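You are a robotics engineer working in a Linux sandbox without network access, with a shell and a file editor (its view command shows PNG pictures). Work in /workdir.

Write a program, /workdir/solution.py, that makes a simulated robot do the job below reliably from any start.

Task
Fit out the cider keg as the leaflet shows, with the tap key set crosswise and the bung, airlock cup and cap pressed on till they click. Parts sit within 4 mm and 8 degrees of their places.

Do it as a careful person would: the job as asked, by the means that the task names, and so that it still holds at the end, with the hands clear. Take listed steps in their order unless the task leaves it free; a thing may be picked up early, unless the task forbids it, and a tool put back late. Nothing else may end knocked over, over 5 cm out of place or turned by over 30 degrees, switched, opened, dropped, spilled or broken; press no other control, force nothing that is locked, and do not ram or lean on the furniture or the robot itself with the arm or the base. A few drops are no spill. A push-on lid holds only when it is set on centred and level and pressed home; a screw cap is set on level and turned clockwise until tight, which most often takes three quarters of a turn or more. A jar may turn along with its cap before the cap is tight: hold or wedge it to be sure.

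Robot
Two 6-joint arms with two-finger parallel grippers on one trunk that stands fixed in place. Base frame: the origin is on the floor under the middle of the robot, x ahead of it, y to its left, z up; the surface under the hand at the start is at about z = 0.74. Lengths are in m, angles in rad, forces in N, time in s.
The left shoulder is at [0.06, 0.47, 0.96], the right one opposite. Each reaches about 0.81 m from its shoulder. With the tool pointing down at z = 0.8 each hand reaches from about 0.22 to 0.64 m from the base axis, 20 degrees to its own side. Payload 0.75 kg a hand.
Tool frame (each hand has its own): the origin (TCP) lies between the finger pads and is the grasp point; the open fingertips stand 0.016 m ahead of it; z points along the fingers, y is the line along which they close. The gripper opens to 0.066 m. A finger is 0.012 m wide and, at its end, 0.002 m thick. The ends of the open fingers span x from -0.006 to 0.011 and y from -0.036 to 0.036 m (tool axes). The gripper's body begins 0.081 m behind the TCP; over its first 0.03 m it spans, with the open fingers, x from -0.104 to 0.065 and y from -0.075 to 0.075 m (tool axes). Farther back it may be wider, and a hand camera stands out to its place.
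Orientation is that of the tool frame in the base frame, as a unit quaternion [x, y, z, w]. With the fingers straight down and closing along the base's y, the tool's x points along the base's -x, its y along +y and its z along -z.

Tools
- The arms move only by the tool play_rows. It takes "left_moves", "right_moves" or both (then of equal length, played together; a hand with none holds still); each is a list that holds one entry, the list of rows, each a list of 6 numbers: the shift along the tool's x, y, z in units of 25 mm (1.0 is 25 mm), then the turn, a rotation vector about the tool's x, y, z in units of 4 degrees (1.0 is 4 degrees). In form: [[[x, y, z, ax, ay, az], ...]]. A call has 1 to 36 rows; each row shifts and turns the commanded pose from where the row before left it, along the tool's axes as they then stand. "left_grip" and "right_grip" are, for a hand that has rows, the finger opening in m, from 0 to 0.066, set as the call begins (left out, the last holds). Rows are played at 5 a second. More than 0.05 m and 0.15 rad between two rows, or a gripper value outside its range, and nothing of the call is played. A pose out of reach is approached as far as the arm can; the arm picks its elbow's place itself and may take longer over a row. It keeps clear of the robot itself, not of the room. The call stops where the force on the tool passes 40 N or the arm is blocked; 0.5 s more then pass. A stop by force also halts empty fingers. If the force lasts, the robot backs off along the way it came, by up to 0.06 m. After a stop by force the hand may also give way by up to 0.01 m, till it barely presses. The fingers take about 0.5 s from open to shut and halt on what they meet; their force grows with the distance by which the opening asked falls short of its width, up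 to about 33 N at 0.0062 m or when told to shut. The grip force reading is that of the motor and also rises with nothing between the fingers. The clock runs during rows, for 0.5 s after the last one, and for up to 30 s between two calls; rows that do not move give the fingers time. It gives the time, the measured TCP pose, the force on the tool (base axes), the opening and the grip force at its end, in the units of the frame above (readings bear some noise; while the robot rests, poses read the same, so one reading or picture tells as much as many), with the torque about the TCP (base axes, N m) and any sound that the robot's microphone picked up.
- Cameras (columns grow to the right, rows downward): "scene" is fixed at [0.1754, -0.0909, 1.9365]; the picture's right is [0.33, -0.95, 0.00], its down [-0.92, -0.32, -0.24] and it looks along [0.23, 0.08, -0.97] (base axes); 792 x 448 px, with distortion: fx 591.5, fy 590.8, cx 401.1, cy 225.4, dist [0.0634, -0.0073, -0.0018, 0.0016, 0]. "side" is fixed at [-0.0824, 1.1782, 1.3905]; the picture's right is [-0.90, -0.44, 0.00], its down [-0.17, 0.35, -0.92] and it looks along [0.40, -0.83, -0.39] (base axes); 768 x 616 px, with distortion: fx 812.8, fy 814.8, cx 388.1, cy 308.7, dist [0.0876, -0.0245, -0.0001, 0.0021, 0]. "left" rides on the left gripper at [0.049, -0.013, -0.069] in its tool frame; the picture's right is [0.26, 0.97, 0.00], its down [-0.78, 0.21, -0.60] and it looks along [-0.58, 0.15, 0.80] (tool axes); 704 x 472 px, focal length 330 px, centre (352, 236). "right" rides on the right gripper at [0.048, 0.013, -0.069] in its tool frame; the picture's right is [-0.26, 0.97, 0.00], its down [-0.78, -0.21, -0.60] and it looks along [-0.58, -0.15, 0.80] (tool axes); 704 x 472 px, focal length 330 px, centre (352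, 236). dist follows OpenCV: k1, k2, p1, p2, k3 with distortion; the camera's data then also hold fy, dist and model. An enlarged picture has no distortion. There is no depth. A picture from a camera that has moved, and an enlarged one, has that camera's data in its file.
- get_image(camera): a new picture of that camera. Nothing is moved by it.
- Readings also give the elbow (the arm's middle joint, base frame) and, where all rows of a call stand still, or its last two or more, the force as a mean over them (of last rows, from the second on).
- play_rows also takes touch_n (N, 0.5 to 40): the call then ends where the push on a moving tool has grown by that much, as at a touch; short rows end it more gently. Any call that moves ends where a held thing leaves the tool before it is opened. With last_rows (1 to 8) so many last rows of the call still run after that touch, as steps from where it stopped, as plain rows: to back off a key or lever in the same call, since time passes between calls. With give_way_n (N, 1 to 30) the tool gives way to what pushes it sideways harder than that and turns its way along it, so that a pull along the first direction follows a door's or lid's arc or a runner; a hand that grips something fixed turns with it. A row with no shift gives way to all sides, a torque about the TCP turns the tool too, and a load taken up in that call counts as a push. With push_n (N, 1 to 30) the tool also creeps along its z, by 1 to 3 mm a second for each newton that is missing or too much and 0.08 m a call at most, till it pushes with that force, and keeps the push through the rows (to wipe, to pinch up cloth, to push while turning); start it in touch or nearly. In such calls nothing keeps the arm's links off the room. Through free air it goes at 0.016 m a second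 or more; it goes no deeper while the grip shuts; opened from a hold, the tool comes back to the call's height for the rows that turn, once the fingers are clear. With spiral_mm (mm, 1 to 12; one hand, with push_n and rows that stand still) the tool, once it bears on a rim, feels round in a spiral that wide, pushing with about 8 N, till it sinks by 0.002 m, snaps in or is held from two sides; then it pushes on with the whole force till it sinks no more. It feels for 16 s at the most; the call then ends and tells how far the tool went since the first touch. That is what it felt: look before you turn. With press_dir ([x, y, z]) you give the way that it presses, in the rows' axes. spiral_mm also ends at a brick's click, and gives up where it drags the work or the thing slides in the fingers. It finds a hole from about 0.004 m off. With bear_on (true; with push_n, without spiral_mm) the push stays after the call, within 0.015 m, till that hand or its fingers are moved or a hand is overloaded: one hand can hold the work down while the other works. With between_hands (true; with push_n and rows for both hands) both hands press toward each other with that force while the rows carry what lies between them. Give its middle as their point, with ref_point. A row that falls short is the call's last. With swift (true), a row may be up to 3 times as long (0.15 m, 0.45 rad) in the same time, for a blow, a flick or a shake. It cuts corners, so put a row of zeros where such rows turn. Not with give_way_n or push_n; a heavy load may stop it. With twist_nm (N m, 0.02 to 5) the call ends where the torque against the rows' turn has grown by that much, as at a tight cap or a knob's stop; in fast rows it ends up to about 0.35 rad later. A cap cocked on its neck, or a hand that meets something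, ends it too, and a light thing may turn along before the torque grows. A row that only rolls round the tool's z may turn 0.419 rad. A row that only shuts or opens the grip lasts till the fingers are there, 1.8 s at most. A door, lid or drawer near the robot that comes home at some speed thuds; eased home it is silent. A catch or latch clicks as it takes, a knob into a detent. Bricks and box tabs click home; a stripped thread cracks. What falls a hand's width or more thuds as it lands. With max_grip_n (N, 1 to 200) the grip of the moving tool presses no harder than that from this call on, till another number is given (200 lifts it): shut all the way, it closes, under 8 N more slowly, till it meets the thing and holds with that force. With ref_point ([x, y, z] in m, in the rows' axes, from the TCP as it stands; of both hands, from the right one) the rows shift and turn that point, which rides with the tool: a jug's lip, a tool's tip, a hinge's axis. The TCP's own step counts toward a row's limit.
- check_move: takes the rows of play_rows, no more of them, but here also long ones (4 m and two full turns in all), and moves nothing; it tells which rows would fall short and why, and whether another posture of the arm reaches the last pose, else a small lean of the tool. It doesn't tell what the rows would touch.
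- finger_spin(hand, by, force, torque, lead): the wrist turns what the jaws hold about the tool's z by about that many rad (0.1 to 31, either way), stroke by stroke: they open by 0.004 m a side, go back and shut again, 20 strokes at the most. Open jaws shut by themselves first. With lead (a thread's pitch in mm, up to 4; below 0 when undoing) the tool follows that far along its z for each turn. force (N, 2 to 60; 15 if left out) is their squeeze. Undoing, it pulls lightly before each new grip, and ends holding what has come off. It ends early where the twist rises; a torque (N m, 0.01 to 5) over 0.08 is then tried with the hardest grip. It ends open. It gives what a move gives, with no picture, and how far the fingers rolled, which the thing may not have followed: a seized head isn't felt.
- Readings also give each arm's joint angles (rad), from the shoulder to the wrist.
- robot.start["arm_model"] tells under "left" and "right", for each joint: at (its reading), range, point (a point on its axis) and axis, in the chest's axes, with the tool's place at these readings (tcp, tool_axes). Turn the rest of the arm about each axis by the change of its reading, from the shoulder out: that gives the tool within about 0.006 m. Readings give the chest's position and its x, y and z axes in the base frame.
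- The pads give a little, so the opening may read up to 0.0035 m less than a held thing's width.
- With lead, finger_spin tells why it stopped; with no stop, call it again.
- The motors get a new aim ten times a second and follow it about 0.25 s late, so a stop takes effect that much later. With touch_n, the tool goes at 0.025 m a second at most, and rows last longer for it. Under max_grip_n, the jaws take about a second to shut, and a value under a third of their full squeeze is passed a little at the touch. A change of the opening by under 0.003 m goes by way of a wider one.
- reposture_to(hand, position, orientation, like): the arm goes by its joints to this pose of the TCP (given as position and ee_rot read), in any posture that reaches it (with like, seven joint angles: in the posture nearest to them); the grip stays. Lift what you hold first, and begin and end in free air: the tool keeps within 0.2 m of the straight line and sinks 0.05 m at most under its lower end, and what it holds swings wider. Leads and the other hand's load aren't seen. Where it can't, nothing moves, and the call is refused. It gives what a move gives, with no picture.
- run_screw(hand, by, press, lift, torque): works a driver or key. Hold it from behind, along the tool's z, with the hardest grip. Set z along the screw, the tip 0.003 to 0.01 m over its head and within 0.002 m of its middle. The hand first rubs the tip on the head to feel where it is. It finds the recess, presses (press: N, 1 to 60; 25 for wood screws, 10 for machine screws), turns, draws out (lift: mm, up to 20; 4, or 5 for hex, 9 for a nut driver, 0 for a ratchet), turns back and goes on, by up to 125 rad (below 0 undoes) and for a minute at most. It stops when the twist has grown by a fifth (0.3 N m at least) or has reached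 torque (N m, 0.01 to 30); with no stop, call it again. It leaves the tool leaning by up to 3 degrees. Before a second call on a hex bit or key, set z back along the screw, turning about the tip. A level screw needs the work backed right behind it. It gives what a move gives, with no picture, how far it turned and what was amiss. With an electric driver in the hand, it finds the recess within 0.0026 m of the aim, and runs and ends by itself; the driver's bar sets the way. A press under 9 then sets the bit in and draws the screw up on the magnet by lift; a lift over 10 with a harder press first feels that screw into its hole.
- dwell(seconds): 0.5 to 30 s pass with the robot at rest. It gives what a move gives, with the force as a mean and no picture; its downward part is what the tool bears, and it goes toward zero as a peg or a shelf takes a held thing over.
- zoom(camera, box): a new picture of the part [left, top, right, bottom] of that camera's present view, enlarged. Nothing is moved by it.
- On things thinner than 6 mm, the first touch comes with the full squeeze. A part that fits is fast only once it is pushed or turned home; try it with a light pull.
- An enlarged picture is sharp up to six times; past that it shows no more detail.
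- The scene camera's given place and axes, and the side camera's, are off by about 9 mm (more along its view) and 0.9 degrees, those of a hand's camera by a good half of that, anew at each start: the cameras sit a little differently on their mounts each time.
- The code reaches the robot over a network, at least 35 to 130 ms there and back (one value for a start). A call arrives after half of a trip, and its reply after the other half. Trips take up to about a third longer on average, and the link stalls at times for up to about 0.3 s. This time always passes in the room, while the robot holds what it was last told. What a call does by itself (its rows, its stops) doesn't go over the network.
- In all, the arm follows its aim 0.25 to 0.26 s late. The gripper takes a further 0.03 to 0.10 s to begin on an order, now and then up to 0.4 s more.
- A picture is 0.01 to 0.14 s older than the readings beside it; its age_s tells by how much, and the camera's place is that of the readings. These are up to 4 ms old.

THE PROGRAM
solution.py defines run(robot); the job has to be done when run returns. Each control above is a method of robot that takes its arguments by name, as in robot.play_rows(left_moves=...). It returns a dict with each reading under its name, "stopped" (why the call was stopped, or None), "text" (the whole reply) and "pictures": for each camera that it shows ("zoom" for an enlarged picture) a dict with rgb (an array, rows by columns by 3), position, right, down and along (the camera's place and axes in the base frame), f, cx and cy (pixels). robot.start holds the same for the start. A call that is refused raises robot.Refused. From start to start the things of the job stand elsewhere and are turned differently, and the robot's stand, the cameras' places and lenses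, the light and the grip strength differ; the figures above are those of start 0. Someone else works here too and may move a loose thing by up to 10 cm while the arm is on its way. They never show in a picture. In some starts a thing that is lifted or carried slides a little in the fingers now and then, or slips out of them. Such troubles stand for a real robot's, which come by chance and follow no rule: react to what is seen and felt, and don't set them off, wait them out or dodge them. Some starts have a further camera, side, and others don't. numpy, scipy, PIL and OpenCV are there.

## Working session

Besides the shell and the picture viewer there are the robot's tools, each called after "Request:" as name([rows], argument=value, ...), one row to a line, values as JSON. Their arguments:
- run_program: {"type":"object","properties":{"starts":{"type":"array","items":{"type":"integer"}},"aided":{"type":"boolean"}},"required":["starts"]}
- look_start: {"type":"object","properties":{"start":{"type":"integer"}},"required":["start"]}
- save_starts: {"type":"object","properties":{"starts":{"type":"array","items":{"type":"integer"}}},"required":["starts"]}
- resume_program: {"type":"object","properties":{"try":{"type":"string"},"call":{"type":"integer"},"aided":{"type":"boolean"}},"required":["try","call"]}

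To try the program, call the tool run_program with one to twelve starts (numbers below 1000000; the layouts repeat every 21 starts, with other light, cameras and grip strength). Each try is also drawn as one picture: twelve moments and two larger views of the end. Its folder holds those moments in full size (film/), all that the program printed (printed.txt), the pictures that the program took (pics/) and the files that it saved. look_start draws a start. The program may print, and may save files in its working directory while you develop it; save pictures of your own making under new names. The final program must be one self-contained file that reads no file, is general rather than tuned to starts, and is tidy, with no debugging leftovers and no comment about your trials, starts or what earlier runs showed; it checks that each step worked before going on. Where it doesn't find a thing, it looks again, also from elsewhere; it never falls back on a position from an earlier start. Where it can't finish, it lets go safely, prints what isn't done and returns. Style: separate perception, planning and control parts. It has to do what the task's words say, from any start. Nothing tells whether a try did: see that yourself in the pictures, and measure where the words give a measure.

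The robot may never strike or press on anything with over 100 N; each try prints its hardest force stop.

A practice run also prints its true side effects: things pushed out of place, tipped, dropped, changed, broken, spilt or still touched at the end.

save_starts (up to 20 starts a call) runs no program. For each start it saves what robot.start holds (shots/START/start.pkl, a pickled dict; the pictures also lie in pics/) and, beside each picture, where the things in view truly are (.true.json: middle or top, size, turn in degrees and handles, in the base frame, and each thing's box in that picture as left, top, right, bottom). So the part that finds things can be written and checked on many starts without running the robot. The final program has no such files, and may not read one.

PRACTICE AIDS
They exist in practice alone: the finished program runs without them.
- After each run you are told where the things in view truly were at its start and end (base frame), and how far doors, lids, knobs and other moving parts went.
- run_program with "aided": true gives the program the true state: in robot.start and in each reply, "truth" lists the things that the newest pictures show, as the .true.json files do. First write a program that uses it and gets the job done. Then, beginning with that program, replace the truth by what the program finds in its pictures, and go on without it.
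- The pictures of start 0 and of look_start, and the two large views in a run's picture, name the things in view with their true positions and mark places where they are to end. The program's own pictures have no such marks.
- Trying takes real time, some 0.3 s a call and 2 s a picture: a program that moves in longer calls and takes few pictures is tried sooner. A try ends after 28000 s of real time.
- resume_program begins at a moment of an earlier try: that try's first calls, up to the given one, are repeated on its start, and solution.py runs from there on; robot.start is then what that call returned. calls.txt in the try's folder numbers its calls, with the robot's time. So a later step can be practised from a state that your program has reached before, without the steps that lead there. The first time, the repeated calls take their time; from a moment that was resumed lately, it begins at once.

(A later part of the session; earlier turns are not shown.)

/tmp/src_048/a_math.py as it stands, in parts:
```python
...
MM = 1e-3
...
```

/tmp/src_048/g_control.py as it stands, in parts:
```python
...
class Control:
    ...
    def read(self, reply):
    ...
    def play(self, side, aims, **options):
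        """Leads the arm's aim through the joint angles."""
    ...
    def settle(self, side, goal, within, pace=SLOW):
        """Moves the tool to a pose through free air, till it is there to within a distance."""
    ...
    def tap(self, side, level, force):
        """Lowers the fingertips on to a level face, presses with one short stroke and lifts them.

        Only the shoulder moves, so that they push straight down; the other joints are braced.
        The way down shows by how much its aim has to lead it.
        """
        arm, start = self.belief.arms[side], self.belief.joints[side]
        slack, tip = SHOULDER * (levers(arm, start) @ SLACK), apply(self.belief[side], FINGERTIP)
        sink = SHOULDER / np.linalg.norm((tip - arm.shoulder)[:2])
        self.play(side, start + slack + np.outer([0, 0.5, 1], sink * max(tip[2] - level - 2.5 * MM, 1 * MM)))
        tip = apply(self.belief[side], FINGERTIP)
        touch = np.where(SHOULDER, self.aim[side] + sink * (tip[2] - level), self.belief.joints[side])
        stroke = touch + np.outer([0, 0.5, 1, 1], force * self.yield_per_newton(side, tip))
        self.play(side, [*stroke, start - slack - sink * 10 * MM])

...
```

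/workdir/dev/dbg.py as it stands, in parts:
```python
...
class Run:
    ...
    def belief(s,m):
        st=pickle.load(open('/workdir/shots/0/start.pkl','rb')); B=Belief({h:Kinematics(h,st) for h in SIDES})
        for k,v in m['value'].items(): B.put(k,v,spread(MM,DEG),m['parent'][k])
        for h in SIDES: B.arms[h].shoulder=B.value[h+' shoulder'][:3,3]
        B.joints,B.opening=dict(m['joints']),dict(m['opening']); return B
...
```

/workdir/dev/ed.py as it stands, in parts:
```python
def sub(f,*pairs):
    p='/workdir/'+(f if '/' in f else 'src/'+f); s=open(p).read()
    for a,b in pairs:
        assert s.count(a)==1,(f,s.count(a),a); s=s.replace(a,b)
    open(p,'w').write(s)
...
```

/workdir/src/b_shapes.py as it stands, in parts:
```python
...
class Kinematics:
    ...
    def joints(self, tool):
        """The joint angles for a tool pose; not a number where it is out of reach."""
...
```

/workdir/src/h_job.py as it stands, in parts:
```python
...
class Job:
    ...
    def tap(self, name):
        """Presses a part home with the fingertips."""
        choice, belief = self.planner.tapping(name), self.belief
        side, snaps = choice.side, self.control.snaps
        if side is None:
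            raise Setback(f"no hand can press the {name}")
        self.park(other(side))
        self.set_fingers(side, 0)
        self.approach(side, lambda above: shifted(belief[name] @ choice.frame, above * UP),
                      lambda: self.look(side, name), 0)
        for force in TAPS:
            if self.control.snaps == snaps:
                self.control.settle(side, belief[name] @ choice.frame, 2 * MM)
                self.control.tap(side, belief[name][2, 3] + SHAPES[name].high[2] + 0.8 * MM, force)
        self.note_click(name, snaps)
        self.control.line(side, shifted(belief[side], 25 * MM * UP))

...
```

```bash
cd /workdir; cp -r src /tmp/src_050; python - <<'E'
exec(open('/workdir/dev/ed.py').read())
sub('src/h_job.py',("""            if self.control.snaps == snaps:
                self.control.settle(side, belief[name] @ choice.frame, 2 * MM)
                self.control.tap(""","""            if self.control.snaps == snaps:
                self.control.settle(side, belief[name] @ choice.frame, 2 * MM)
            if self.control.snaps == snaps:
                self.control.tap("""))
sub('src/g_control.py',("""        The way down shows by how much its aim has to lead it.
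        \"\"\"
        arm, start = self.belief.arms[side], self.belief.joints[side]
""","""        The way down shows by how much its aim has to lead it. If a catch takes on the way
        down, the stroke is left out.
        \"\"\"
        arm, start, snaps = self.belief.arms[side], self.belief.joints[side], self.snaps
"""),("""        self.play(side, [*stroke, start - slack - sink * 10 * MM])""","""        self.play(side, [*(stroke if self.snaps == snaps else []), start - slack - sink * 10 * MM])"""))
E
cat dev/ed.py; diff -r /tmp/src_050 src; cat dev/trace.py | head -130 | cut -c1-170
```

```text
def sub(f,*pairs):
    p='/workdir/'+(f if '/' in f else 'src/'+f); s=open(p).read()
    for a,b in pairs:
        assert s.count(a)==1,(f,s.count(a),a); s=s.replace(a,b)
    open(p,'w').write(s)
def between(f,a,b,new):
    p='/workdir/'+(f if '/' in f else 'src/'+f); s=open(p).read(); i=s.index(a); j=s.index(b,i) if b else len(s)
    open(p,'w').write(s[:i]+new+s[j:])
diff -r /tmp/src_050/g_control.py src/g_control.py
151c151,152
<         The way down shows by how much its aim has to lead it.
---
>         The way down shows by how much its aim has to lead it. If a catch takes on the way
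>         down, the stroke is left out.
153c154
<         arm, start = self.belief.arms[side], self.belief.joints[side]
---
>         arm, start, snaps = self.belief.arms[side], self.belief.joints[side], self.snaps
160c161
<         self.play(side, [*stroke, start - slack - sink * 10 * MM])
---
>         self.play(side, [*(stroke if self.snaps == snaps else []), start - slack - sink * 10 * MM])
diff -r /tmp/src_050/h_job.py src/h_job.py
412a413
>             if self.control.snaps == snaps:


# ---------------------------------------------------------------- dev trace (not in the final file)
import pickle as _pk, time as _tm, traceback as _tb, copy as _cp
np.set_printoptions(precision=1, suppress=True, linewidth=220)
_out = open('log.txt', 'w'); _print = print
def print(*a, loud=False, **k):
    _print(*a, file=_out, flush=True)
    if loud: _print(*a)
    elif a and str(a[0]).startswith(('Setback', 'Not finished')): _print(_n(), *a); _print(_n(), 'SETBACK', *a[1:], file=_out)
_T = dict(calls=[], meas=[], moves=[], npic=0, truth={})
class _Rob:
    def __init__(s, r): s.r = r; s.start = r.start; s.Refused = r.Refused
    def __getattr__(s, k):
        def f(**a):
            out = getattr(s.r, k)(**a)
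            rec = {x: y for x, y in out.items() if x != 'pictures'}
            rec['pictures'] = {c: {x: y for x, y in p.items() if x != 'rgb'} for c, p in out.get('pictures', {}).items()}
            _T['calls'].append((k, a, rec)); _T['npic'] += len(rec['pictures'])
            for t in out.get('truth') or []: _T['truth'][t['name']] = t
            if k == 'play_rows':
                known = ('time', 'left', 'right', 'chest')
                odd = [l for l in out['text'].split('\n') if l.strip() and not l.startswith(known)]
                odd = [l for l in odd if not l.startswith(('Played', 'stops so far'))]
                if odd: print('   #%d TEXT' % len(_T['calls']), ' | '.join(odd)[:300])
            return out
        return f
def _n(): return '#%d' % len(_T['calls'])
def _s(v): return '[' + ' '.join('%.1f' % x for x in v) + ']'
def _st(step): return _s(step[:3] / MM) + _s(step[3:] / DEG)
def _wrap(cls, name, before=None, after=None):
    old = getattr(cls, name)
    def new(self, *a, **k):
        c = before(self, *a, **k) if before else None
        out = old(self, *a, **k)
        if after: after(self, c, out, *a, **k)
        return out
    setattr(cls, name, new)
def _view(self, c, out, *a, **k): out.call = len(_T['calls'])
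_wrap(Sight, 'view', after=_view)
def _match(self, c, out, view, name, shape, covers, noise):
    fit, prior = out; B = self.belief; e = B[name]
    _T['meas'].append(dict(call=view.call, name=name, cam=self.aligned(view).frame, camera=view.camera, expected=e, frame=fit.frame, score=fit.score, prior=prior,
                           value=dict(B.value), parent=dict(B.parent), joints=dict(B.joints), opening=dict(B.opening)))
    if view.camera != 'scene' or name != 'key' or fit.score > 0.45:
        print('   #%d see %s/%s %.2f n%d d%s sd%s' % (view.call, view.camera[0], name, fit.score, fit.count, _st(step_between(e, fit.frame)), _s(np.sqrt(np.diag(prior))[:
_wrap(Sight, 'match', after=_match)
def _search(self, c, out, view, name, *a):
    print('  ', _n(), 'search', view.camera, name, out and _s(apply(self.belief[name], SHAPES[name].middle) / MM) + ' tilt %.0f' % (angle_between(self.belief[name][:3, 2]
_wrap(Sight, 'search', after=_search)
def _f0(self, side, *a, **k): return self.belief.joints[side], self.aim[side]
def _f1(self, c, out, side, path, pace, free=True, **k):
    B = self.belief; goal = B.arms[side].tool(path[-1])
    _T['moves'].append(dict(call=len(_T['calls']), side=side, q0=c[0], aim0=c[1], path=path - B.value[side], q=B.joints[side], free=free, pace=pace))
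    print('   %s move %s %.0fmm short%s F%s' % (_n(), side[0], np.linalg.norm(goal[:3, 3] - B.arms[side].tool(path[0])[:3, 3]) / MM, _st(step_between(B[side], goal)), _s(
_wrap(Control, 'follow', _f0, _f1)
def _p0(self, side, *a, **k): return self.belief[side]
def _p1(self, c, out, side, *a, **k):
    print('   %s push %s %s moved%s F%s lead%s' % (_n(), side[0], 'push' if a else 'relax', _st(step_between(c, self.belief[side])), _s(self.reply[side + '_contact_force'
_wrap(Control, 'push', _p0, _p1); _wrap(Control, 'relax', _p0, _p1)
def _pl(self, c, out, side, aims, **k):
    import sys
    who = sys._getframe(2).f_code.co_name
    if who in ('tap', 'push'):
        B = self.belief; n = [n for n in PARTS if n in B and B.parent[n] in ('keg', 'bung', 'cup', side)][-1]
        where = apply(inverse(B[n]), apply(B[side], FINGERTIP)) - SHAPES[n].high[2] * UP
        print('     %s %s%s F%s lead%s' % (_n(), who, _s(where / MM), _s(self.reply[side + '_contact_force']), _s((self.aim[side] - B.joints[side]) * 1e3)))
_wrap(Control, 'play', after=_pl)
_wrap(Control, 'grip', after=lambda self, c, out, side, o, *a: print('   %s grip %s %.0f -> %.1f F%.0f' % (_n(), side[0], o / MM, out / MM, self.reply[side + '_grasp_forc
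def _gd(c):
    if c.grip is None: return 'o%.0f c%.1f' % (c.opening * 1e3, c.cost)
    G = c.grip.frame; p = G[:3, 3] + G[:3, :3] @ PAD
    return '%s x%.0f z%.0f w%.0f p%.0f o%.0f c%.1f' % (c.side[0].upper(), p[0] * 1e3, p[2] * 1e3, c.grip.width * 1e3, np.arctan2(-G[2, 0] - G[2, 1], -G[2, 2]) / DEG, c.op
for _k in [k for k in vars(Job) if not k.startswith('_') and k not in ('travel', 'approach', 'park', 'look', 'work', 'offset', 'attempt', 'note', 'seated', 'any_loose', '
    _wrap(Job, _k, lambda self, *a, _k=_k, **k: print(_n(), 't=%.0f' % self.control.reply['time'], _k.upper(), *[_gd(x) if isinstance(x, Choice) else x for x in a if isin
def _look(self, c, out, side, name):
    B = self.belief; seat = B[SEATS[name].base] @ SEATS[name].frame; rel = inverse(seat) @ B[name]
    print('      %s in seat: %s tilt %s' % (name, _s(rel[:3, 3] / MM), _s(rel[:2, 2] / DEG)), 'sd', _s(np.sqrt(np.diag(B.doubt(name, 'keg'))[:3]) / MM))
_wrap(Job, 'look', after=_look)
def _watch(self, c, out, side, name, *a):
    B = self.belief; w = B[side + ' camera'][:3, 3] - B[name][:3, 3]
    print('      watch', out, 'dist %.0f el %.0f az %.0f' % (np.linalg.norm(w) / MM, np.arcsin(unit(w)[2]) / DEG, np.arctan2(w[1], w[0]) / DEG))
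_wrap(Job, 'watch', after=_watch)
for _k in ('shoving', 'key_turning'):
    _wrap(Planner, _k, after=lambda self, c, out, *a, _k=_k: print('  ', _k, out.side and (out.side, _s(out.frame[:3, 3] / MM), _s(out.move[:2, 3] / MM), '%.0f c%.1f' % (
_wrap(Job, 'calibrate', after=lambda self, c, out, side: print('   cal', side, 'shoulder', _s((self.belief.arms[side].shoulder - self.sight.arms_as_read[side].shoulder) /
_wrap(Sight, 'measure_fingers', after=lambda self, c, out, view: print('   fingers', view.camera, out, _st(step_between(self.mounts[view.camera], self.belief.value[view.c
_wrap(Job, 'give_up', lambda self, e: print(_tb.format_exc()[-200:] if not isinstance(e, Setback) else '', loud=not isinstance(e, Setback)) or print(_tb.format_exc()))
_run = run
def run(robot):
    t0 = _tm.time(); c0 = _tm.process_time()
    try: _run(_Rob(robot))
    except Exception: print(_n(), _tb.format_exc()[-160:], loud=True); print(_tb.format_exc())
    finally:
        _pk.dump(_T, open('trace.pkl', 'wb')); print('real %.0f s cpu %.0f s calls %d pics %d' % (_tm.time() - t0, _tm.process_time() - c0, len(_T['calls']), _T['npic']),
def _save(self, *a, **k):
    keep = lambda o, *skip: {x: y for x, y in vars(o).items() if x not in skip}
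    _T.setdefault('states', {})[len(_T['calls']) + _T.get('base', 0)] = _pk.dumps(dict(
        belief=keep(self.belief, 'arms'), control=keep(self.control, 'robot', 'belief', 'reply'), start=_T.get('start'),
        held=self.held and (self.planner.load(self.held.side), GRIPS[self.planner.load(self.held.side)].index(self.held.grip), keep(self.held, 'grip')),
        job=keep(self, 'belief', 'control', 'sight', 'planner', 'held', 'refusal')))
for _k in ('pick', 'insert', 'press', 'tap', 'get_clear', 'pass_over'): _wrap(Job, _k, _save)
def restore(robot, folder, call):
    """A Job as it was at that call of an earlier try."""
    T = _pk.load(open('/workdir/runs/%s/trace.pkl' % folder, 'rb')); now = robot.start
    first = _pk.load(open('/workdir/shots/%d/start.pkl' % int(folder.split('start')[1]), 'rb'))
    robot.start = first; J = Job(robot); robot.start = now; _T['base'] = call
    if call in T.get('states', {}):
        s = _pk.loads(T['states'][call]); vars(J.belief).update(s['belief']); vars(J.control).update(s['control']); vars(J).update(s['job'])
        if s['held']: J.held = Choice(0, grip=GRIPS[s['held'][0]][s['held'][1]]); vars(J.held).update(s['held'][2])
        J.control.reply = [r for k, a, r in T['calls'][:call - T.get('base', 0)] if 'time' in r][-1]
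    else:
        m = [m for m in T['meas'] if m['call'] <= call][-1]
        for k, v in m['value'].items(): J.belief.put(k, v, np.eye(6) * 1e-6 if k in SIDES else spread(0.3 * MM, 0.1 * DEG), m['parent'][k])
        J.control.read(now); J.control.aim = dict(J.belief.joints)
    for h in SIDES: J.belief.arms[h].shoulder = J.belief.value[h + ' shoulder'][:3, 3]
    return J
```

```bash
cd /workdir; cat src/a_math.py src/b_shapes.py
```

```text
"""Fits out a cider keg with two arms: tap key, thermometer, bung, airlock cup, bell and cap.

The file has five parts: geometry, perception, planning, control and the job itself.
Lengths are in metres, except in the shape tables, which are in millimetres.
"""
import contextlib
import copy
import functools
import itertools

import cv2
import numpy as np
from scipy.spatial import ConvexHull
from scipy.spatial.transform import Rotation

MM = 1e-3
DEG = np.pi / 180
UP = np.array([0.0, 0.0, 1.0])
TABLE_Z = 0.74
SIDES = {"left": 1.0, "right": -1.0}


# ======================================================================================
# Geometry: poses, solids and the shapes of the things
# ======================================================================================

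def other(side):
    return "right" if side == "left" else "left"


def unit(v):
    return v / np.maximum(np.linalg.norm(v, axis=-1, keepdims=True), 1e-12)


def rot(vector):
    return cv2.Rodrigues(np.array(vector, float))[0]


def rotvec(matrix):
    return Rotation.from_matrix(matrix).as_rotvec()


def rot_about(axis, angle):
    """Rotation matrices about the x (0), y (1) or z (2) axis, for one angle or many."""
    angle = np.asarray(angle, float)
    i, j = (axis + 1) % 3, (axis + 2) % 3
    out = np.zeros(angle.shape + (3, 3))
    out[..., axis, axis] = 1
    out[..., i, i] = out[..., j, j] = np.cos(angle)
    out[..., j, i], out[..., i, j] = np.sin(angle), -np.sin(angle)
    return out


def rot_between(a, b):
    """The shortest rotation that takes direction a to direction b."""
    axis = np.cross(unit(a), unit(b))
    return rot(unit(axis) * np.arctan2(np.linalg.norm(axis), unit(a) @ unit(b)))


def pose(position=(0, 0, 0), rotation=np.eye(3)):
    position, rotation = np.asarray(position, float), np.asarray(rotation, float)
    out = np.zeros(np.broadcast_shapes(position.shape[:-1], rotation.shape[:-2]) + (4, 4))
    out[..., :3, :3], out[..., :3, 3], out[..., 3, 3] = rotation, position, 1
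    return out


def inverse(frame):
    back = np.swapaxes(frame[..., :3, :3], -1, -2)
    return pose(-(back @ frame[..., :3, 3:])[..., 0], back)


def apply(frame, points):
    """Points (n, 3) carried by one frame, or by many (..., 4, 4)."""
    points = np.asarray(points, float)
    if frame.ndim == 2:
        return points @ frame[:3, :3].T + frame[:3, 3]
    return points @ np.swapaxes(frame[..., :3, :3], -1, -2) + frame[..., None, :3, 3]


def shifted(frame, by):
    return pose(frame[..., :3, 3] + by, frame[..., :3, :3])


def nudged(frame, step):
    """The frame shifted by step[:3] and turned about its own origin by step[3:]."""
    return pose(frame[:3, 3] + step[:3], rot(step[3:]) @ frame[:3, :3])


def step_between(start, end):
    return np.r_[end[:3, 3] - start[:3, 3], rotvec(end[:3, :3] @ start[:3, :3].T)]


def lever(arm):
    """Turns a step taken at one point into the same rigid step at that point + arm."""
    out = np.eye(6)
    out[:3, 3:] = np.cross(np.eye(3), arm).T
    return out


def spread(shift, turn):
    """Covariance of a step with these standard deviations (numbers or triples)."""
    return np.diag(np.r_[np.broadcast_to(shift, 3), np.broadcast_to(turn, 3)] ** 2)


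def angle_between(a, b):
    return np.arccos(np.clip(np.sum(unit(a) * unit(b), -1), -1, 1))


def along_line(a, b, step):
    """Points between a and b, about step apart, and the line's direction at each."""
    count = max(1, int(np.linalg.norm(b - a) / step))
    share = (np.arange(count)[:, None] + 0.5) / count
    return a + share * (b - a), np.tile(unit(b - a), (count, 1))


class Lathe:
    """A solid of revolution about the z axis of its frame.

    profile: its section as (radius, height) corners, from the bottom round the outside.
    rims: the circles that show as edges in a picture.
    """
    CELL, PAD = 0.25 * MM, 24 * MM

    def __init__(self, profile, rims=(), frame=np.eye(4)):
        self.profile = np.array(profile, float) * MM
        self.rims = np.array(rims, float).reshape(-1, 2) * MM
        self.frame, self.into = frame, inverse(frame)
        self.low = np.array([0, self.profile[:, 1].min() - self.PAD])
        self.high = self.profile.max(0) + self.PAD
        radius, height = self.profile[:, 0].max(), self.profile[:, 1]
        self.corners = apply(frame, list(itertools.product(
            (-radius, radius), (-radius, radius), (height.min(), height.max()))))

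    def table(self):
        """The signed distance from the profile on a grid of radii and heights."""
        grid = np.stack(np.meshgrid(*(np.arange(a, b + 2 * self.CELL, self.CELL)
                                      for a, b in zip(self.low, self.high)), indexing="ij"), -1)
        nearest, inside = np.full(grid.shape[:2], np.inf), np.zeros(grid.shape[:2], bool)
        for a, b in zip(self.profile, np.roll(self.profile, -1, 0)):
            if a[0] == b[0] == 0:
                continue
            share = np.clip((grid - a) @ (b - a) / ((b - a) @ (b - a)), 0, 1)
            nearest = np.minimum(nearest, np.linalg.norm(grid - a - share[..., None] * (b - a), axis=-1))
            if a[1] != b[1]:
                crossing = a[0] + (grid[..., 1] - a[1]) * (b[0] - a[0]) / (b[1] - a[1])
                inside ^= ((a[1] > grid[..., 1]) != (b[1] > grid[..., 1])) & (grid[..., 0] < crossing)
        return np.where(inside, -nearest, nearest)

    def distance(self, points):
        local = apply(self.into, points)
        radius, height = np.hypot(local[..., 0], local[..., 1]), local[..., 2]
        r, z = np.minimum(radius, self.high[0]), np.clip(height, self.low[1], self.high[1])
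        i, j = (r / self.CELL + 0.5).astype(int), ((z - self.low[1]) / self.CELL + 0.5).astype(int)
        return self.table[i, j] + 0.8 * np.hypot(radius - r, height - z)

    def edges(self, eye, step):
        """Points and tangents of the rims and of the outline as seen from the eye."""
        eye = apply(self.into, eye)
        found = []
        for radius, height in self.rims:
            turn = np.linspace(0, 2 * np.pi, max(8, int(2 * np.pi * radius / step)), endpoint=False)
            cos, sin = np.cos(turn), np.sin(turn)
            found.append((np.c_[radius * cos, radius * sin, height + 0 * cos], np.c_[-sin, cos, 0 * cos]))
        for (r0, z0), (r1, z1) in zip(self.profile, self.profile[1:]):
            if z1 - z0 < 2.5 * MM:
                continue
            cos = (r0 + (r1 - r0) * (eye[2] - z0) / (z1 - z0)) / max(np.hypot(*eye[:2]), 1e-9)
            for sign in (1, -1) if abs(cos) < 0.95 else ():
                turn = np.arctan2(eye[1], eye[0]) + sign * np.arccos(cos)
                out = np.array([np.cos(turn), np.sin(turn), 0])
                found.append(along_line(r0 * out + z0 * UP, r1 * out + z1 * UP, step))
        return [(apply(self.frame, p), t @ self.frame[:3, :3].T) for p, t in found]


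class Hull:
    """A convex solid round its corners, with its edges rounded off if rounding is given.

    lines: the pairs of corners that show as edges in a picture.
    """

    def __init__(self, corners, lines=(), rounding=0):
        self.points, self.lines, self.rounding = np.array(corners, float) * MM, lines, rounding * MM
        self.planes = np.unique(ConvexHull(self.points).equations.round(7), axis=0)
        self.corners = self.points + self.rounding * np.sign(self.points - self.points.mean(0))

    def distance(self, points):
        heights = points @ self.planes[:, :3].T + self.planes[:, 3]
        if not self.rounding:
            return heights.max(-1)
        return np.linalg.norm(np.maximum(heights, 0), axis=-1) + np.minimum(heights.max(-1), 0) - self.rounding

    def edges(self, eye, step):
        found = []
        for a, b in (self.points[list(line)] for line in self.lines):
            points, tangents = along_line(a, b, step)
            if not self.rounding:
                found.append((points, tangents))
                continue
            for side in unit(np.cross(b - a, eye - a)) * [[self.rounding], [-self.rounding]]:
                shown = self.distance(points + side) > -0.02 * MM
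                found.append((points[shown] + side, tangents[shown]))
        return found


def box(xs, ys, zs, drawn=False, rounding=0):
    corners = list(itertools.product(*((a + rounding, b - rounding) for a, b in (xs, ys, zs))))
    lines = [(i, i | bit) for i in range(8) for bit in (1, 2, 4) if not i & bit]
    return Hull(corners, lines if drawn else (), rounding)


class Shape:
    """A rigid thing made of solids. A clear one hides nothing."""

    def __init__(self, *solids, clear=False):
        self.solids, self.clear = solids, clear
        self.round = len(solids) == 1 and isinstance(solids[0], Lathe)
        corners = np.vstack([solid.corners for solid in solids])
        self.low, self.high = corners.min(0), corners.max(0)
        self.middle, self.radius = (self.low + self.high) / 2, np.linalg.norm(self.high - self.low) / 2

    def distance(self, points, within=np.inf):
        """Signed distance of the points from the surface, cut off at within."""
        out = np.full(points.shape[:-1], float(within))
        for solid in self.solids:
            low, high = solid.corners.min(0) - within, solid.corners.max(0) + within
            near = ((points > low) & (points < high)).all(-1)
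            if near.any():
                out[near] = np.minimum(out[near], solid.distance(points[near]))
        return out

    def edges(self, eye, step):
        found = [pair for solid in self.solids for pair in solid.edges(eye, step)]
        return np.vstack([p for p, _ in found]), np.vstack([t for _, t in found])


def barrel_radius(x):
    return 75.8 - 13.8 * (x / 100) ** 2


def socket(radius, bore, bottom, top, x):
    """An upright tube with a chamfered mouth, x along the keg."""
    profile = [(0, bottom), (radius, bottom), (radius, top), (bore + 1.5, top), (bore, top - 1.5),
               (bore, bottom + 2), (0, bottom + 2)]
    return Lathe(profile, [(radius, bottom), (radius, top), (bore, top - 1.5)], pose([x * MM, 0, 0]))


def lengthwise(height):
    return pose(height * MM * UP, rot_about(1, np.pi / 2))


def hole_rim(radius, height, x=0):
    return Lathe([(0, height - 1), (radius, height - 1), (radius, height), (0, height)], [(radius, height)],
                 pose([x * MM, 0, 0]))


# The keg's origin is on the table under the bunghole, with x toward the tap. A part's origin
# is at its lower end as fitted, with z upward.
SHAPES = {
    "keg": Shape(
        Lathe([(0, -94), (57, -94), (57, -100), *((barrel_radius(x), x) for x in range(-100, 101, 20)),
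               (57, 100), (57, 94), (0, 94)],
              [(barrel_radius(x) + 0.6, end * x) for x in (27.8, 40, 83.6, 97.8) for end in (1, -1)],
              lengthwise(95.8)),
        Lathe([(0, 160), (21.9, 160), (21.9, 179.1), (13.2, 179.1), (13.2, 165), (0, 165)],
              [(21.9, 179.1), (13.2, 179.1)]),
        socket(8.8, 3.35, 160, 183, -51.8),
        socket(12, 7.3, 50.2, 77, 141.7),
        Lathe([(0, 29), (5.5, 29), (7, 51), (0, 51)], frame=pose([141.7 * MM, 0, 0])),
        Lathe([(0, 94), (8.2, 94), (8.2, 132), (0, 132)], frame=lengthwise(62.9)),
        *(Hull([(end * x, side * y, z) for x in (55.5, 72) for y, z in ((76.4, 0), (76.4, 15), (50, 50))
                for side in (1, -1)]) for end in (1, -1))),
    "tall block": Shape(box((-65, 65), (-40, 40), (0, 72), drawn=True)),
    "low block": Shape(box((-35, 35), (-35, 35), (0, 28), drawn=True), hole_rim(5.3, 28)),
    "key": Shape(
        Lathe([(0, 0), (4.3, 0), (7, 4.7), (7, 25.2), (10.4, 25.2), (10.4, 29.2), (4.3, 34), (0, 34)],
              [(4.3, 0), (10.4, 25.2), (10.4, 29.2)]),
        box((-22, 22), (-6, 6), (34, 46), drawn=True, rounding=2.2)),
    "thermometer": Shape(Lathe([(0, 0), (1.2, 0), (3, 6), (3, 60), (20, 64), (20, 76), (0, 76)],
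                               [(1.2, 0), (20, 64), (20, 76)])),
    "bung": Shape(Lathe([(5.2, 0), (11.2, 0), (13, 5), (13, 17), (18, 17), (18, 29.2), (17.2, 30), (6.7, 30),
                         (5.2, 28.5)], [(11.2, 0), (18, 17), (18, 29.2), (5.2, 28.5)])),
    "cup": Shape(Lathe([(0, 0), (3.4, 0), (4.9, 3), (4.9, 23), (18, 26), (18, 72), (15.5, 72), (15.5, 29), (4.9, 29),
                        (4.9, 75), (3.1, 79), (0, 79)], [(3.4, 0), (18, 26), (18, 72), (15.5, 72), (3.1, 79)]),
                 clear=True),
    "bell": Shape(Lathe([(0, 0), (11, 0), (11, 43), (9, 45), (0, 45)], [(11, 0), (9, 0), (11.2, 43), (9, 45)])),
    "cap": Shape(Lathe([(0, 0), (21, 0), (21, 25), (19, 27), (0, 27)], [(21, 0), (18.3, 0), (21, 25), (19, 27)])),
    "leaflet": Shape(Hull([(x, y, z) for y, z in ((0, 0), (151, 265), (193, 0)) for x in (-210, 210)],
                          [(0, 1), (0, 2), (1, 3), (2, 3)])),
}
STAND = Shape(box((-300, 170), (-650, 650), (700, 820)),
              *(box((-25, 145), (y - 85, y + 85), (740, 930), rounding=60) for y in (470, -470)))

PAD = np.array([3.4, 0, 8]) * MM
FINGERTIP = np.array([7, 0, 16.3]) * MM
WIDEST = 66 * MM


@functools.lru_cache(64)
def finger_ends(opening):
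    """The tapered ends of both fingers in the tool frame, for an opening in mm."""
    corners = [(8.2, -0.1, 16.3), (-1.4, -0.1, 16.3), (17.1, 4.1, -26.7), (-16.7, 4.1, -26.7),
               (8.2, 2.7, 16.3), (-1.4, 2.7, 16.3), (17.1, 20.8, -26.7), (-16.7, 20.8, -26.7)]
    return Shape(*(Hull([(x, end * (opening / 2 + y), z) for x, y, z in corners], [(0, 1), (1, 3), (4, 6)])
                   for end in (1, -1)))


@functools.lru_cache(64)
def hand_shape(opening):
    """The whole hand in the tool frame, as a thing to see past and to keep clear of."""
    root = [(18, -26), (22, -38), (30, -44), (34, -52), (31, -60), (24, -81), (-24, -81), (-28, -55), (-17, -26)]
    roots = [Hull([(x, end * (opening / 2 + y), z) for x, z in root for y in (3, 22 if z > -30 else 31)])
             for end in (1, -1)]
    return Shape(*finger_ends(opening).solids, *roots, box((-35, 35), (-75, 75), (-105, -81)),
                 box((-35, 35), (-35, 35), (-220, -105)), box((-112, -35), (-24, 24), (-140, -92)),
                 box((30, 65), (-25, 25), (-100, -72)))


def beads(start, end):
    """Balls (x, y, z, radius) that fill the tapered rod between two balls given in mm."""
    start, end = np.array(start, float), np.array(end, float)
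    length, share, out = np.linalg.norm(end[:3] - start[:3]), 0.0, []
    while share < 1:
        out.append(start + share * (end - start))
        share += max(out[-1][3], 2.5) / max(length, 1e-6)
    return np.array(out + [end]) * MM


@functools.lru_cache(64)
def hand_balls(opening):
    """The hand as balls in the tool frame, for sweeping it through the room."""
    finger = np.vstack([beads((0, 1.4, 15, 1.4), (-8.5, 12.5, -27, 8.5)),
                        beads((6.8, 1.4, 15, 1.4), (9, 12.5, -27, 8.5)),
                        beads((-10, 14, -38, 11), (-14, 17, -62, 16)),
                        beads((12, 14, -38, 11), (19, 17, -55, 16))]) + [0, opening * MM / 2, 0, 0]
    return np.vstack([finger, finger * [1, -1, 1, 1],
                      beads((18, -60, -95, 19), (18, 60, -95, 19)), beads((-18, -60, -95, 19), (-18, 60, -95, 19)),
                      beads((0, 0, -120, 38), (0, 0, -200, 40)), beads((-45, 0, -110, 18), (-88, 0, -116, 31)),
                      beads((52, -10, -75, 18), (52, 10, -75, 18))])


# ======================================================================================
# Geometry: the arms
# ======================================================================================

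UPPER_ARM, FOREARM, HAND = 0.30594, 0.3, 0.1997
ELBOW_BEND = np.arctan2(0.06, 0.3)
MOVING_JOINTS = [0, 1, 3, 4, 5, 6]
LINK = Shape(box((-42, 42), (-42, 42), (-30, 330), rounding=25))
FINGERS_DOWN = np.diag([-1.0, 1.0, -1.0])


def leaning(heading, lean):
    """The tool's axes with the fingers leaning from straight down toward a heading."""
    return rot_about(2, heading) @ rot_about(1, -np.asarray(lean)) @ FINGERS_DOWN


class Kinematics:
    """One arm's geometry. Joint angles come in sets of six, one set or many."""

    def __init__(self, side, start):
        model = start["arm_model"][side]
        self.shoulder = np.array(start["chest position"]) + model["point"][1]
        self.limits = np.array(model["range"])[MOVING_JOINTS]
        self.mirror = -SIDES[side]

    def chain(self, joints):
        """The elbow, the wrist, the tool's pose and the six joint axes."""
        q = np.moveaxis(np.asarray(joints, float), -1, 0)
        waist = rot_about(2, self.mirror * q[0])
        elbow = self.shoulder + (waist @ rot_about(1, q[1] + ELBOW_BEND))[..., 2] * UPPER_ARM
        forearm = waist @ rot_about(1, q[1] + q[2]) @ rot_about(2, self.mirror * q[3])
        wrist = elbow + forearm[..., 2] * FOREARM
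        tool = forearm @ rot_about(1, q[4]) @ rot_about(2, self.mirror * q[5])
        axes = [self.mirror * waist[..., 2], waist[..., 1], waist[..., 1],
                self.mirror * forearm[..., 2], forearm[..., 1], self.mirror * tool[..., 2]]
        return elbow, wrist, pose(wrist + tool[..., 2] * HAND, tool), axes

    def tool(self, joints):
        return self.chain(joints)[2]

    def body(self, joints, opening):
        """The hand, the forearm and the upper arm as (shape, pose)."""
        elbow, wrist, tool, _ = self.chain(joints)
        return [(hand_shape(round(opening / MM)), tool), (LINK, pose(elbow, rot_between(UP, wrist - elbow))),
                (LINK, pose(self.shoulder, rot_between(UP, elbow - self.shoulder)))]

    def jacobian(self, joints):
        elbow, wrist, tool, axes = self.chain(joints)
        pivots = np.array([self.shoulder, self.shoulder, elbow, wrist, wrist, wrist])
        return np.c_[np.cross(axes, tool[:3, 3] - pivots), axes].T

    def joints(self, tool):
        """The joint angles for a tool pose; not a number where it is out of reach."""
        wrist = tool[..., :3, 3] - tool[..., :3, 2] * HAND - self.shoulder
        heading, span = np.arctan2(wrist[..., 1], wrist[..., 0]), np.linalg.norm(wrist, axis=-1)
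        with np.errstate(invalid="ignore"):
            lift = np.arccos(wrist[..., 2] / span) - np.arccos(
                (UPPER_ARM ** 2 + span ** 2 - FOREARM ** 2) / (2 * UPPER_ARM * span))
            bend = np.arccos((span ** 2 - UPPER_ARM ** 2 - FOREARM ** 2) / (2 * UPPER_ARM * FOREARM))
        rest = np.swapaxes(rot_about(2, heading) @ rot_about(1, lift + bend), -1, -2) @ tool[..., :3, :3]
        return np.stack([self.mirror * heading, lift - ELBOW_BEND, bend + ELBOW_BEND,
                         self.mirror * np.arctan2(rest[..., 1, 2], rest[..., 0, 2]),
                         np.arccos(np.clip(rest[..., 2, 2], -1, 1)),
                         self.mirror * np.arctan2(rest[..., 2, 1], -rest[..., 2, 0])], -1)

    def ease(self, joints):
        """How far the posture is from a limit, a straight elbow or a straight wrist (rad)."""
        low = np.maximum(self.limits[:, 0], [-9, -9, ELBOW_BEND + 0.25, -9, 0.2, -9])
        return np.nan_to_num(np.minimum(joints - low, self.limits[:, 1] - joints).min(-1), nan=-1.0)
```

```bash
cd /workdir; cat src/c_vision.py src/d_belief.py
```

```text
# ======================================================================================
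# Perception: pictures, edge matching and pose fitting
# ======================================================================================

class View:
    """A picture without lens distortion and the pose of the camera that took it."""

    def __init__(self, rgb, frame, focal, centre):
        self.rgb, self.frame, self.focal = np.asarray(rgb, np.float32), frame, focal
        self.centre, self.size = np.array(centre, float), np.array(rgb.shape[1::-1])

    @classmethod
    def of(cls, picture):
        axes = np.array([picture["right"], picture["down"], picture["along"]]).T
        frame = pose(picture["position"], Rotation.from_matrix(axes).as_matrix())
        return cls(picture["rgb"], frame, picture["f"], (picture["cx"] - 0.5, picture["cy"] - 0.5))

    @property
    def eye(self):
        return self.frame[:3, 3]

    def at(self, frame):
        return View(self.rgb, frame, self.focal, self.centre)

    def project(self, points):
        local = (points - self.eye) @ self.frame[:3, :3]
        return local[..., :2] / np.maximum(local[..., 2:], 1e-6) * self.focal + self.centre

    def rays(self, pixels):
        flat = (np.asarray(pixels, float) - self.centre) / self.focal
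        return np.concatenate([flat, np.ones_like(flat[..., :1])], -1) @ self.frame[:3, :3].T

    def on_level(self, pixels, height):
        rays = self.rays(pixels)
        return self.eye + rays * (height - self.eye[2]) / np.minimum(rays[..., 2:], -1e-6)

    def contains(self, pixels, border=0):
        return ((pixels >= border) & (pixels <= self.size - 1 - border)).all(-1)

    def pixel_size(self, point):
        return max((point - self.eye) @ self.frame[:3, 2], 0.02) / self.focal

    def sample(self, pixels):
        return sample(self.rgb, pixels)

    def aimed(self, point, half_width, cell):
        """The picture as a camera turned to the point would have taken it, a pixel to a cell."""
        half = int(half_width / cell)
        turn = rot_between(self.frame[:3, 2], point - self.eye) @ self.frame[:3, :3]
        out = View(np.zeros((2 * half + 1, 2 * half + 1, 3)), pose(self.eye, turn),
                   np.linalg.norm(point - self.eye) / cell, (half, half))
        pixels = self.project(self.eye + out.rays(np.indices(out.size).T))
        shrink = cell / self.pixel_size(point)
        source = cv2.GaussianBlur(self.rgb, (0, 0), 0.4 * shrink) if shrink > 1.3 else self.rgb
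        out.rgb = sample(source, pixels)
        return out, self.contains(pixels, 2)


def sample(image, pixels):
    pixels = np.clip(pixels, -9, 3e4).astype(np.float32)
    return cv2.remap(image, pixels[..., 0], pixels[..., 1], cv2.INTER_LINEAR, borderMode=cv2.BORDER_REPLICATE)


BURNT = 247
RAY_STEPS = np.r_[0.8, 1.6, 2.6, np.arange(4, 30, 2.0), np.geomspace(30, 300, 24)] * MM


def hidden(points, eye, covers):
    """Which of the points lie behind one of the covers, each a (shape, pose, margin)."""
    out = np.zeros(len(points), bool)
    for shape, frame, margin in covers:
        starts, end = apply(inverse(frame), points), apply(inverse(frame), eye)
        ways, lengths = unit(end - starts), np.linalg.norm(end - starts, axis=1)
        for solid in () if shape.clear else shape.solids:
            with np.errstate(divide="ignore", invalid="ignore"):
                sides = (np.array([solid.corners.min(0) - margin, solid.corners.max(0) + margin])[:, None] - starts) / ways
            enter = np.maximum(sides.min(0).max(1), RAY_STEPS[0])
            leave = np.minimum(sides.max(0).min(1), lengths - 20 * MM)
            rays = (enter < leave) & ~out
            if rays.any():
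                trail = starts[rays] + np.linspace(enter[rays], leave[rays], 24)[..., None] * ways[rays]
                out[rays] = (solid.distance(trail) < margin).any(0)
    return out


def visible_edges(view, shape, frame, covers, step):
    """The shape's edges that the view shows: points and tangents in the shape's own frame.

    The points are a step apart at the shape's middle, and closer where it is nearer the camera.
    """
    eye = apply(inverse(frame), view.eye)
    points, tangents = shape.edges(eye, step / 3)
    ways = unit(eye - points)
    shares = np.linalg.norm(eye - shape.middle) / np.linalg.norm(eye - points, axis=1) / 3
    keep = np.diff(np.floor(np.cumsum(shares)), prepend=0) > 0
    keep &= view.contains(view.project(apply(frame, points)), 3)
    keep &= np.linalg.norm(np.cross(ways, tangents), axis=1) > 0.25
    keep[keep] = ~hidden(apply(frame, points[keep]), view.eye, covers)
    if not shape.clear:
        trail = points[keep] + RAY_STEPS[:, None, None] * ways[keep]
        keep[keep] = (shape.distance(trail, MM) > -0.25 * MM).all(0)
    return points[keep], tangents[keep]


def edge_normals(view, frame, points, tangents):
    pixels = view.project(apply(frame, points))
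    along = unit(view.project(apply(frame, points + 1e-4 * tangents)) - pixels)
    return pixels, along[:, ::-1] * [1, -1]


def find_edges(view, pixels, normals, reach, keep=4):
    """The clearest colour steps across each edge point: their offsets and strengths (0 to 1)."""
    offsets = np.arange(-np.ceil(reach) - 3, np.ceil(reach) + 3.1, 0.5)
    across = pixels[:, None] + offsets[:, None] * normals[:, None]
    along = normals[:, None, ::-1] * [1, -1]
    colour = sum(view.sample(across + slide * along) for slide in (-1.5, -0.5, 0.5, 1.5)) / 4
    colour = cv2.GaussianBlur(colour, (9, 1), 1.4)
    slope = np.linalg.norm(np.gradient(colour, 0.5, axis=1), axis=-1)
    slope[~view.contains(across, 1)] = 0
    before, here, after = slope[:, :-2], slope[:, 1:-1], slope[:, 2:]
    contrast = here / (colour.mean(-1)[:, 1:-1] + 40) * ((here > before) & (here >= after) & (before * after > 0))
    exact = offsets[1:-1] + 0.25 * (after - before) / np.maximum(2 * here - before - after, 1e-6)
    strength = contrast ** 2 / (contrast ** 2 + 0.035 ** 2)
    best = np.argsort(-contrast * np.exp(-0.5 * (offsets[1:-1] / reach) ** 2), axis=1)[:, :keep]
    strength = np.take_along_axis(strength, best, 1)
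    return np.where(strength > 0, np.take_along_axis(exact, best, 1), 0), strength


class EdgeMatch:
    """A shape's edge points in one view, with the colour steps that lie near them."""

    def __init__(self, view, shape, frame, covers, reach, count):
        self.view, self.shape, self.turn = view, shape, frame[:3, :3]
        self.pixel = view.pixel_size(apply(frame, shape.middle))
        step = max(min(shape.radius, 0.5 * view.size[1] * self.pixel) * 12 / count, 2.5 * self.pixel)
        self.points, tangents = visible_edges(view, shape, frame, covers, step)
        if len(self.points):
            pixels, normals = edge_normals(view, frame, self.points, tangents)
            lit = view.sample(pixels + np.array([-3, 0, 3])[:, None, None] * normals).min((0, 2)) < BURNT
            self.points, self.pixels, self.normals = self.points[lit], pixels[lit], normals[lit]
        if len(self.points):
            self.offsets, self.strength = find_edges(view, self.pixels, self.normals,
                                                     np.clip(reach / self.pixel, 3, 40))

    def place(self, frame):
        """The points at another pose, and their gaps to the colour steps. A round thing's spin moves none."""
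        if self.shape.round:
            frame = pose(frame[:3, 3], rot_between(self.turn[:, 2], frame[:3, 2]) @ self.turn)
        placed = apply(frame, self.points)
        return placed, self.offsets - np.sum((self.view.project(placed) - self.pixels) * self.normals, 1)[:, None]

    def residuals(self, frame, blur):
        """How far each point is from its edge (pixels), how sure that is, and the Jacobian."""
        view, (placed, gaps) = self.view, self.place(frame)
        weights = self.strength * np.exp(-0.5 * (gaps / blur) ** 2)
        total = weights.sum(1)
        local = (placed - view.eye) @ view.frame[:3, :3]
        slope = np.c_[self.normals, -np.sum(self.normals * local[:, :2], 1) / local[:, 2]]
        slope = (slope * view.focal / local[:, 2:]) @ view.frame[:3, :3].T
        jacobian = np.c_[slope, np.cross(placed - frame[:3, 3], slope)]
        return (weights * gaps).sum(1) / (total + 1e-9), total / (total + 0.15), jacobian

    def support(self, frame, tolerance):
        return (self.strength * np.exp(-0.5 * (self.place(frame)[1] / tolerance) ** 2)).max(1)


class Fit:
    """A fitted pose, its covariance, and the share of the expected edges that were found."""

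    def __init__(self, frame, covariance, score, count):
        self.frame, self.covariance, self.score, self.count = frame, covariance, score, count


def fit_pose(views, shape, start, prior, covariance, covers=(), reach=3 * MM, rounds=3, count=160):
    """Moves the shape from start till its edges lie on those of the views."""
    frame, stiffness = start, np.linalg.inv(covariance)
    for turn in range(rounds):
        width = reach * 0.45 ** turn
        matches = [EdgeMatch(view, shape, frame, covers, 1.5 * width, count) for view in views]
        matches = [match for match in matches if len(match.points) > 3]
        if not matches:
            return Fit(start, covariance, 0.0, 0)
        for share in (0.6, 0.5, 0.4, 0.3, 0.25, 0.2, 0.2):
            normal, pull = stiffness.copy(), stiffness @ step_between(frame, prior)
            for match in matches:
                blur = max(share * width / match.pixel, 0.7)
                gaps, weights, jacobian = match.residuals(frame, blur)
                weighted = jacobian.T * weights / (blur ** 2 + 0.5) / max(1.0, len(gaps) / 40)
                normal += weighted @ jacobian
                pull += weighted @ gaps
            frame = nudged(frame, np.linalg.solve(normal, pull))
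    support = np.concatenate([match.support(frame, max(1.0, 0.3 * MM / match.pixel)) for match in matches])
    return Fit(frame, np.linalg.inv(normal), support.mean(), len(support))


def edge_maps(rgb, directions=8):
    """For each direction, how clearly the picture has an edge with that normal (0 to 1)."""
    smooth = cv2.GaussianBlur(rgb, (0, 0), 0.8)
    scale = 1 / (8 * (smooth.mean(-1) + 40))
    dx, dy = cv2.Sobel(smooth, cv2.CV_32F, 1, 0), cv2.Sobel(smooth, cv2.CV_32F, 0, 1)
    xx, xy, yy = ((a * b).sum(-1) * scale ** 2 for a, b in ((dx, dx), (dx, dy), (dy, dy)))
    energy = xx + yy + 1e-9
    maps = []
    for turn in np.arange(directions) * np.pi / directions:
        cos, sin = float(np.cos(turn)), float(np.sin(turn))
        aligned = (xx * cos * cos + 2 * xy * cos * sin + yy * sin * sin) / energy
        maps.append(energy / (energy + 0.04 ** 2) * (aligned ** 4 - 0.27))
    return maps


def slide_template(maps, pixels, kinds, reach):
    """The mean of maps[kind] under the pixels, for every shift of up to reach pixels."""
    total, size = np.zeros((2 * reach + 1,) * 2, np.float32), 2 * reach + 1
    count = 0
    for (x, y), kind in zip(np.round(pixels).astype(int) - reach, kinds):
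        if min(x, y) >= 0 and max(x, y) + size <= len(maps[kind]):
            total += maps[kind][y:y + size, x:x + size]
            count += 1
    return total / max(count, 1)


def scan(view, shape, frames, reach, cell, covers=(), keep=3):
    """Slides the shape, in each of the poses, across the view by up to reach.

    Returns the best places as (score, pose); each pose is swung about the camera.
    """
    middle = apply(frames[0], shape.middle)
    distance = np.linalg.norm(middle - view.eye)
    aimed, valid = view.aimed(middle, reach + min(1.25 * shape.radius, 0.9 * distance) + 2 * cell, cell)
    maps, steps = [m * valid for m in edge_maps(aimed.rgb)], int(reach / cell)
    found = []
    for frame in frames:
        points, tangents = visible_edges(view, shape, frame, covers, max(2 * cell, shape.radius / 16))
        if len(points) < 8:
            continue
        pixels, normals = edge_normals(aimed, frame, points, tangents)
        kinds = np.round(np.arctan2(normals[:, 1], normals[:, 0]) * len(maps) / np.pi).astype(int) % len(maps)
        score = slide_template(maps, pixels, kinds, steps)
        peaks = np.argwhere(score >= cv2.dilate(score, np.ones((7, 7))))
        for y, x in peaks[np.argsort(-score[tuple(peaks.T)])[:keep]]:
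            swing = rot_between(middle - view.eye, aimed.rays(aimed.centre + (x - steps, y - steps)))
            found.append((score[y, x], pose(view.eye, swing) @ shifted(frame, -view.eye)))
    return sorted(found, key=lambda item: -item[0])[:keep]


def silhouettes(view, shape, frame, reach, keep=5):
    """The poses within reach at which a shape of convex solids shows darkest against what is round it."""
    points, tangents = visible_edges(view, shape, frame, [], 3 * MM)
    pixels, normals = edge_normals(view, frame, points, tangents)
    owners = np.argmin([solid.distance(points) for solid in shape.solids], 0)
    middles = view.project(apply(frame, [solid.points.mean(0) for solid in shape.solids]))
    outward = 5 * normals * np.sign(np.sum((pixels - middles[owners]) * normals, 1))[:, None]
    light = cv2.GaussianBlur(np.log(view.rgb.mean(-1) + 20), (0, 0), 2)
    steps, found = np.arange(-reach, reach, 0.8 * MM), []
    for depth in steps[::2]:
        shifts = np.array(list(itertools.product(steps, steps, [depth]))) @ view.frame[:3, :3].T
        moved = view.project(apply(frame, points) + shifts[:, None])
        contrast = np.tanh(2 * (sample(light, moved + outward) - sample(light, moved - outward))).mean(1)
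        found.append((contrast.max(), shifted(frame, shifts[contrast.argmax()])))
    return [frame for _, frame in sorted(found, key=lambda item: -item[0])[:keep]]


# ======================================================================================
# Perception: what is known of the arms, the cameras and the things
# ======================================================================================

JOINT_ERRORS = np.diag((np.array([1.5, 0.5, 0.6, 3.0, 2.0, 3.0]) * DEG) ** 2)
SHOULDER_ERROR = spread((9 * MM, 3 * MM, 1.5 * MM), 0)
HAND_CAMERA_ERROR = spread(7 * MM, 0.55 * DEG)
SCENE_CAMERA_ERROR = spread(12 * MM, 0.8 * DEG)


class Belief:
    """A Kalman filter over the arms' errors, the camera mounts and the poses of things.

    Each pose is kept in the frame of its parent: the room (None), a hand or another thing.
    A hand's entry is its arm's six joint offsets.
    """

    def __init__(self, arms):
        self.arms, self.joints, self.opening = arms, {}, {}
        self.value, self.parent, self.slot, self.covariance = {}, {}, {}, np.zeros((0, 0))
        for side, arm in arms.items():
            self.put(side, np.zeros(6), JOINT_ERRORS)
            self.put(side + " shoulder", pose(arm.shoulder), SHOULDER_ERROR)

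    def put(self, name, value, covariance, parent=None):
        """Enters a thing anew, forgetting what was known of it."""
        if name not in self.slot:
            self.slot[name] = slice(len(self.covariance), len(self.covariance) + 6)
            self.covariance = np.pad(self.covariance, (0, 6))
        slot = self.slot[name]
        self.covariance[slot], self.covariance[:, slot] = 0, 0
        self.covariance[slot, slot] = covariance
        self.value[name], self.parent[name] = value, parent

    def drop(self, name):
        self.value.pop(name, None)

    def __contains__(self, name):
        return name in self.value and (self.parent[name] is None or self.parent[name] in self)

    def __getitem__(self, name):
        return self.locate(name)[0]

    def locate(self, name):
        """The pose in the room, and how it moves with the filter's state."""
        slope = np.zeros((6, len(self.covariance)))
        if name is None:
            return np.eye(4), slope
        if name in self.arms:
            joints = self.joints[name] + self.value[name]
            slope[:, self.slot[name]] = self.arms[name].jacobian(joints)
            slope[:, self.slot[name + " shoulder"]] = np.eye(6)
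            return self.arms[name].tool(joints), slope
        base, slope = self.locate(self.parent[name])
        frame = base @ self.value[name]
        slope = lever(frame[:3, 3] - base[:3, 3]) @ slope
        slope[:, self.slot[name]] = np.kron(np.eye(2), base[:3, :3])
        return frame, slope

    def rides_on(self, name, base):
        return name is not None and (name == base or self.rides_on(self.parent[name], base))

    def things(self, *but):
        """Every known thing as (shape, pose)."""
        return [(shape, self[name]) for name, shape in SHAPES.items() if name in self and name not in but]

    def body(self, side):
        return self.arms[side].body(self.joints[side] + self.value[side], self.opening[side])

    def posed(self, side, joints):
        """The belief as it would be with an arm at other true joint angles."""
        belief = copy.copy(self)
        belief.joints = {**self.joints, side: joints - self.value[side]}
        return belief

    def relative(self, name, other):
        """The thing's pose in the room, and how it moves with the state as seen from the other."""
        (frame, slope), (base, base_slope) = self.locate(name), self.locate(other)
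        return frame, slope - lever(frame[:3, 3] - base[:3, 3]) @ base_slope

    def doubt(self, name, other):
        slope = self.relative(name, other)[1]
        return slope @ self.covariance @ slope.T

    def loosen(self, name, covariance, pivot=None):
        """Allows for the thing having moved, round a pivot; both are given in its parent's frame."""
        if pivot is not None:
            shift = lever(self.value[name][:3, 3] - pivot)
            covariance = shift @ covariance @ shift.T
        self.covariance[self.slot[name], self.slot[name]] += covariance

    def learn(self, name, other, fit, prior):
        """Takes in a fit of the thing as seen from the other, made under that prior covariance."""
        frame, slope = self.relative(name, other)
        gain = self.covariance @ slope.T @ np.linalg.inv(prior)
        step = step_between(frame, fit.frame)
        change = gain @ step
        curvature = spread(0.03 * np.linalg.norm(step[:3]), 0.03 * np.linalg.norm(step[3:]))
        self.covariance = self.covariance - gain @ (prior - fit.covariance - curvature) @ gain.T
        for key, value in self.value.items():
            part = change[self.slot[key]]
            self.value[key] = value + part if key in self.arms else nudged(value, part)
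        for side, arm in self.arms.items():
            arm.shoulder = self.value[side + " shoulder"][:3, 3]
```

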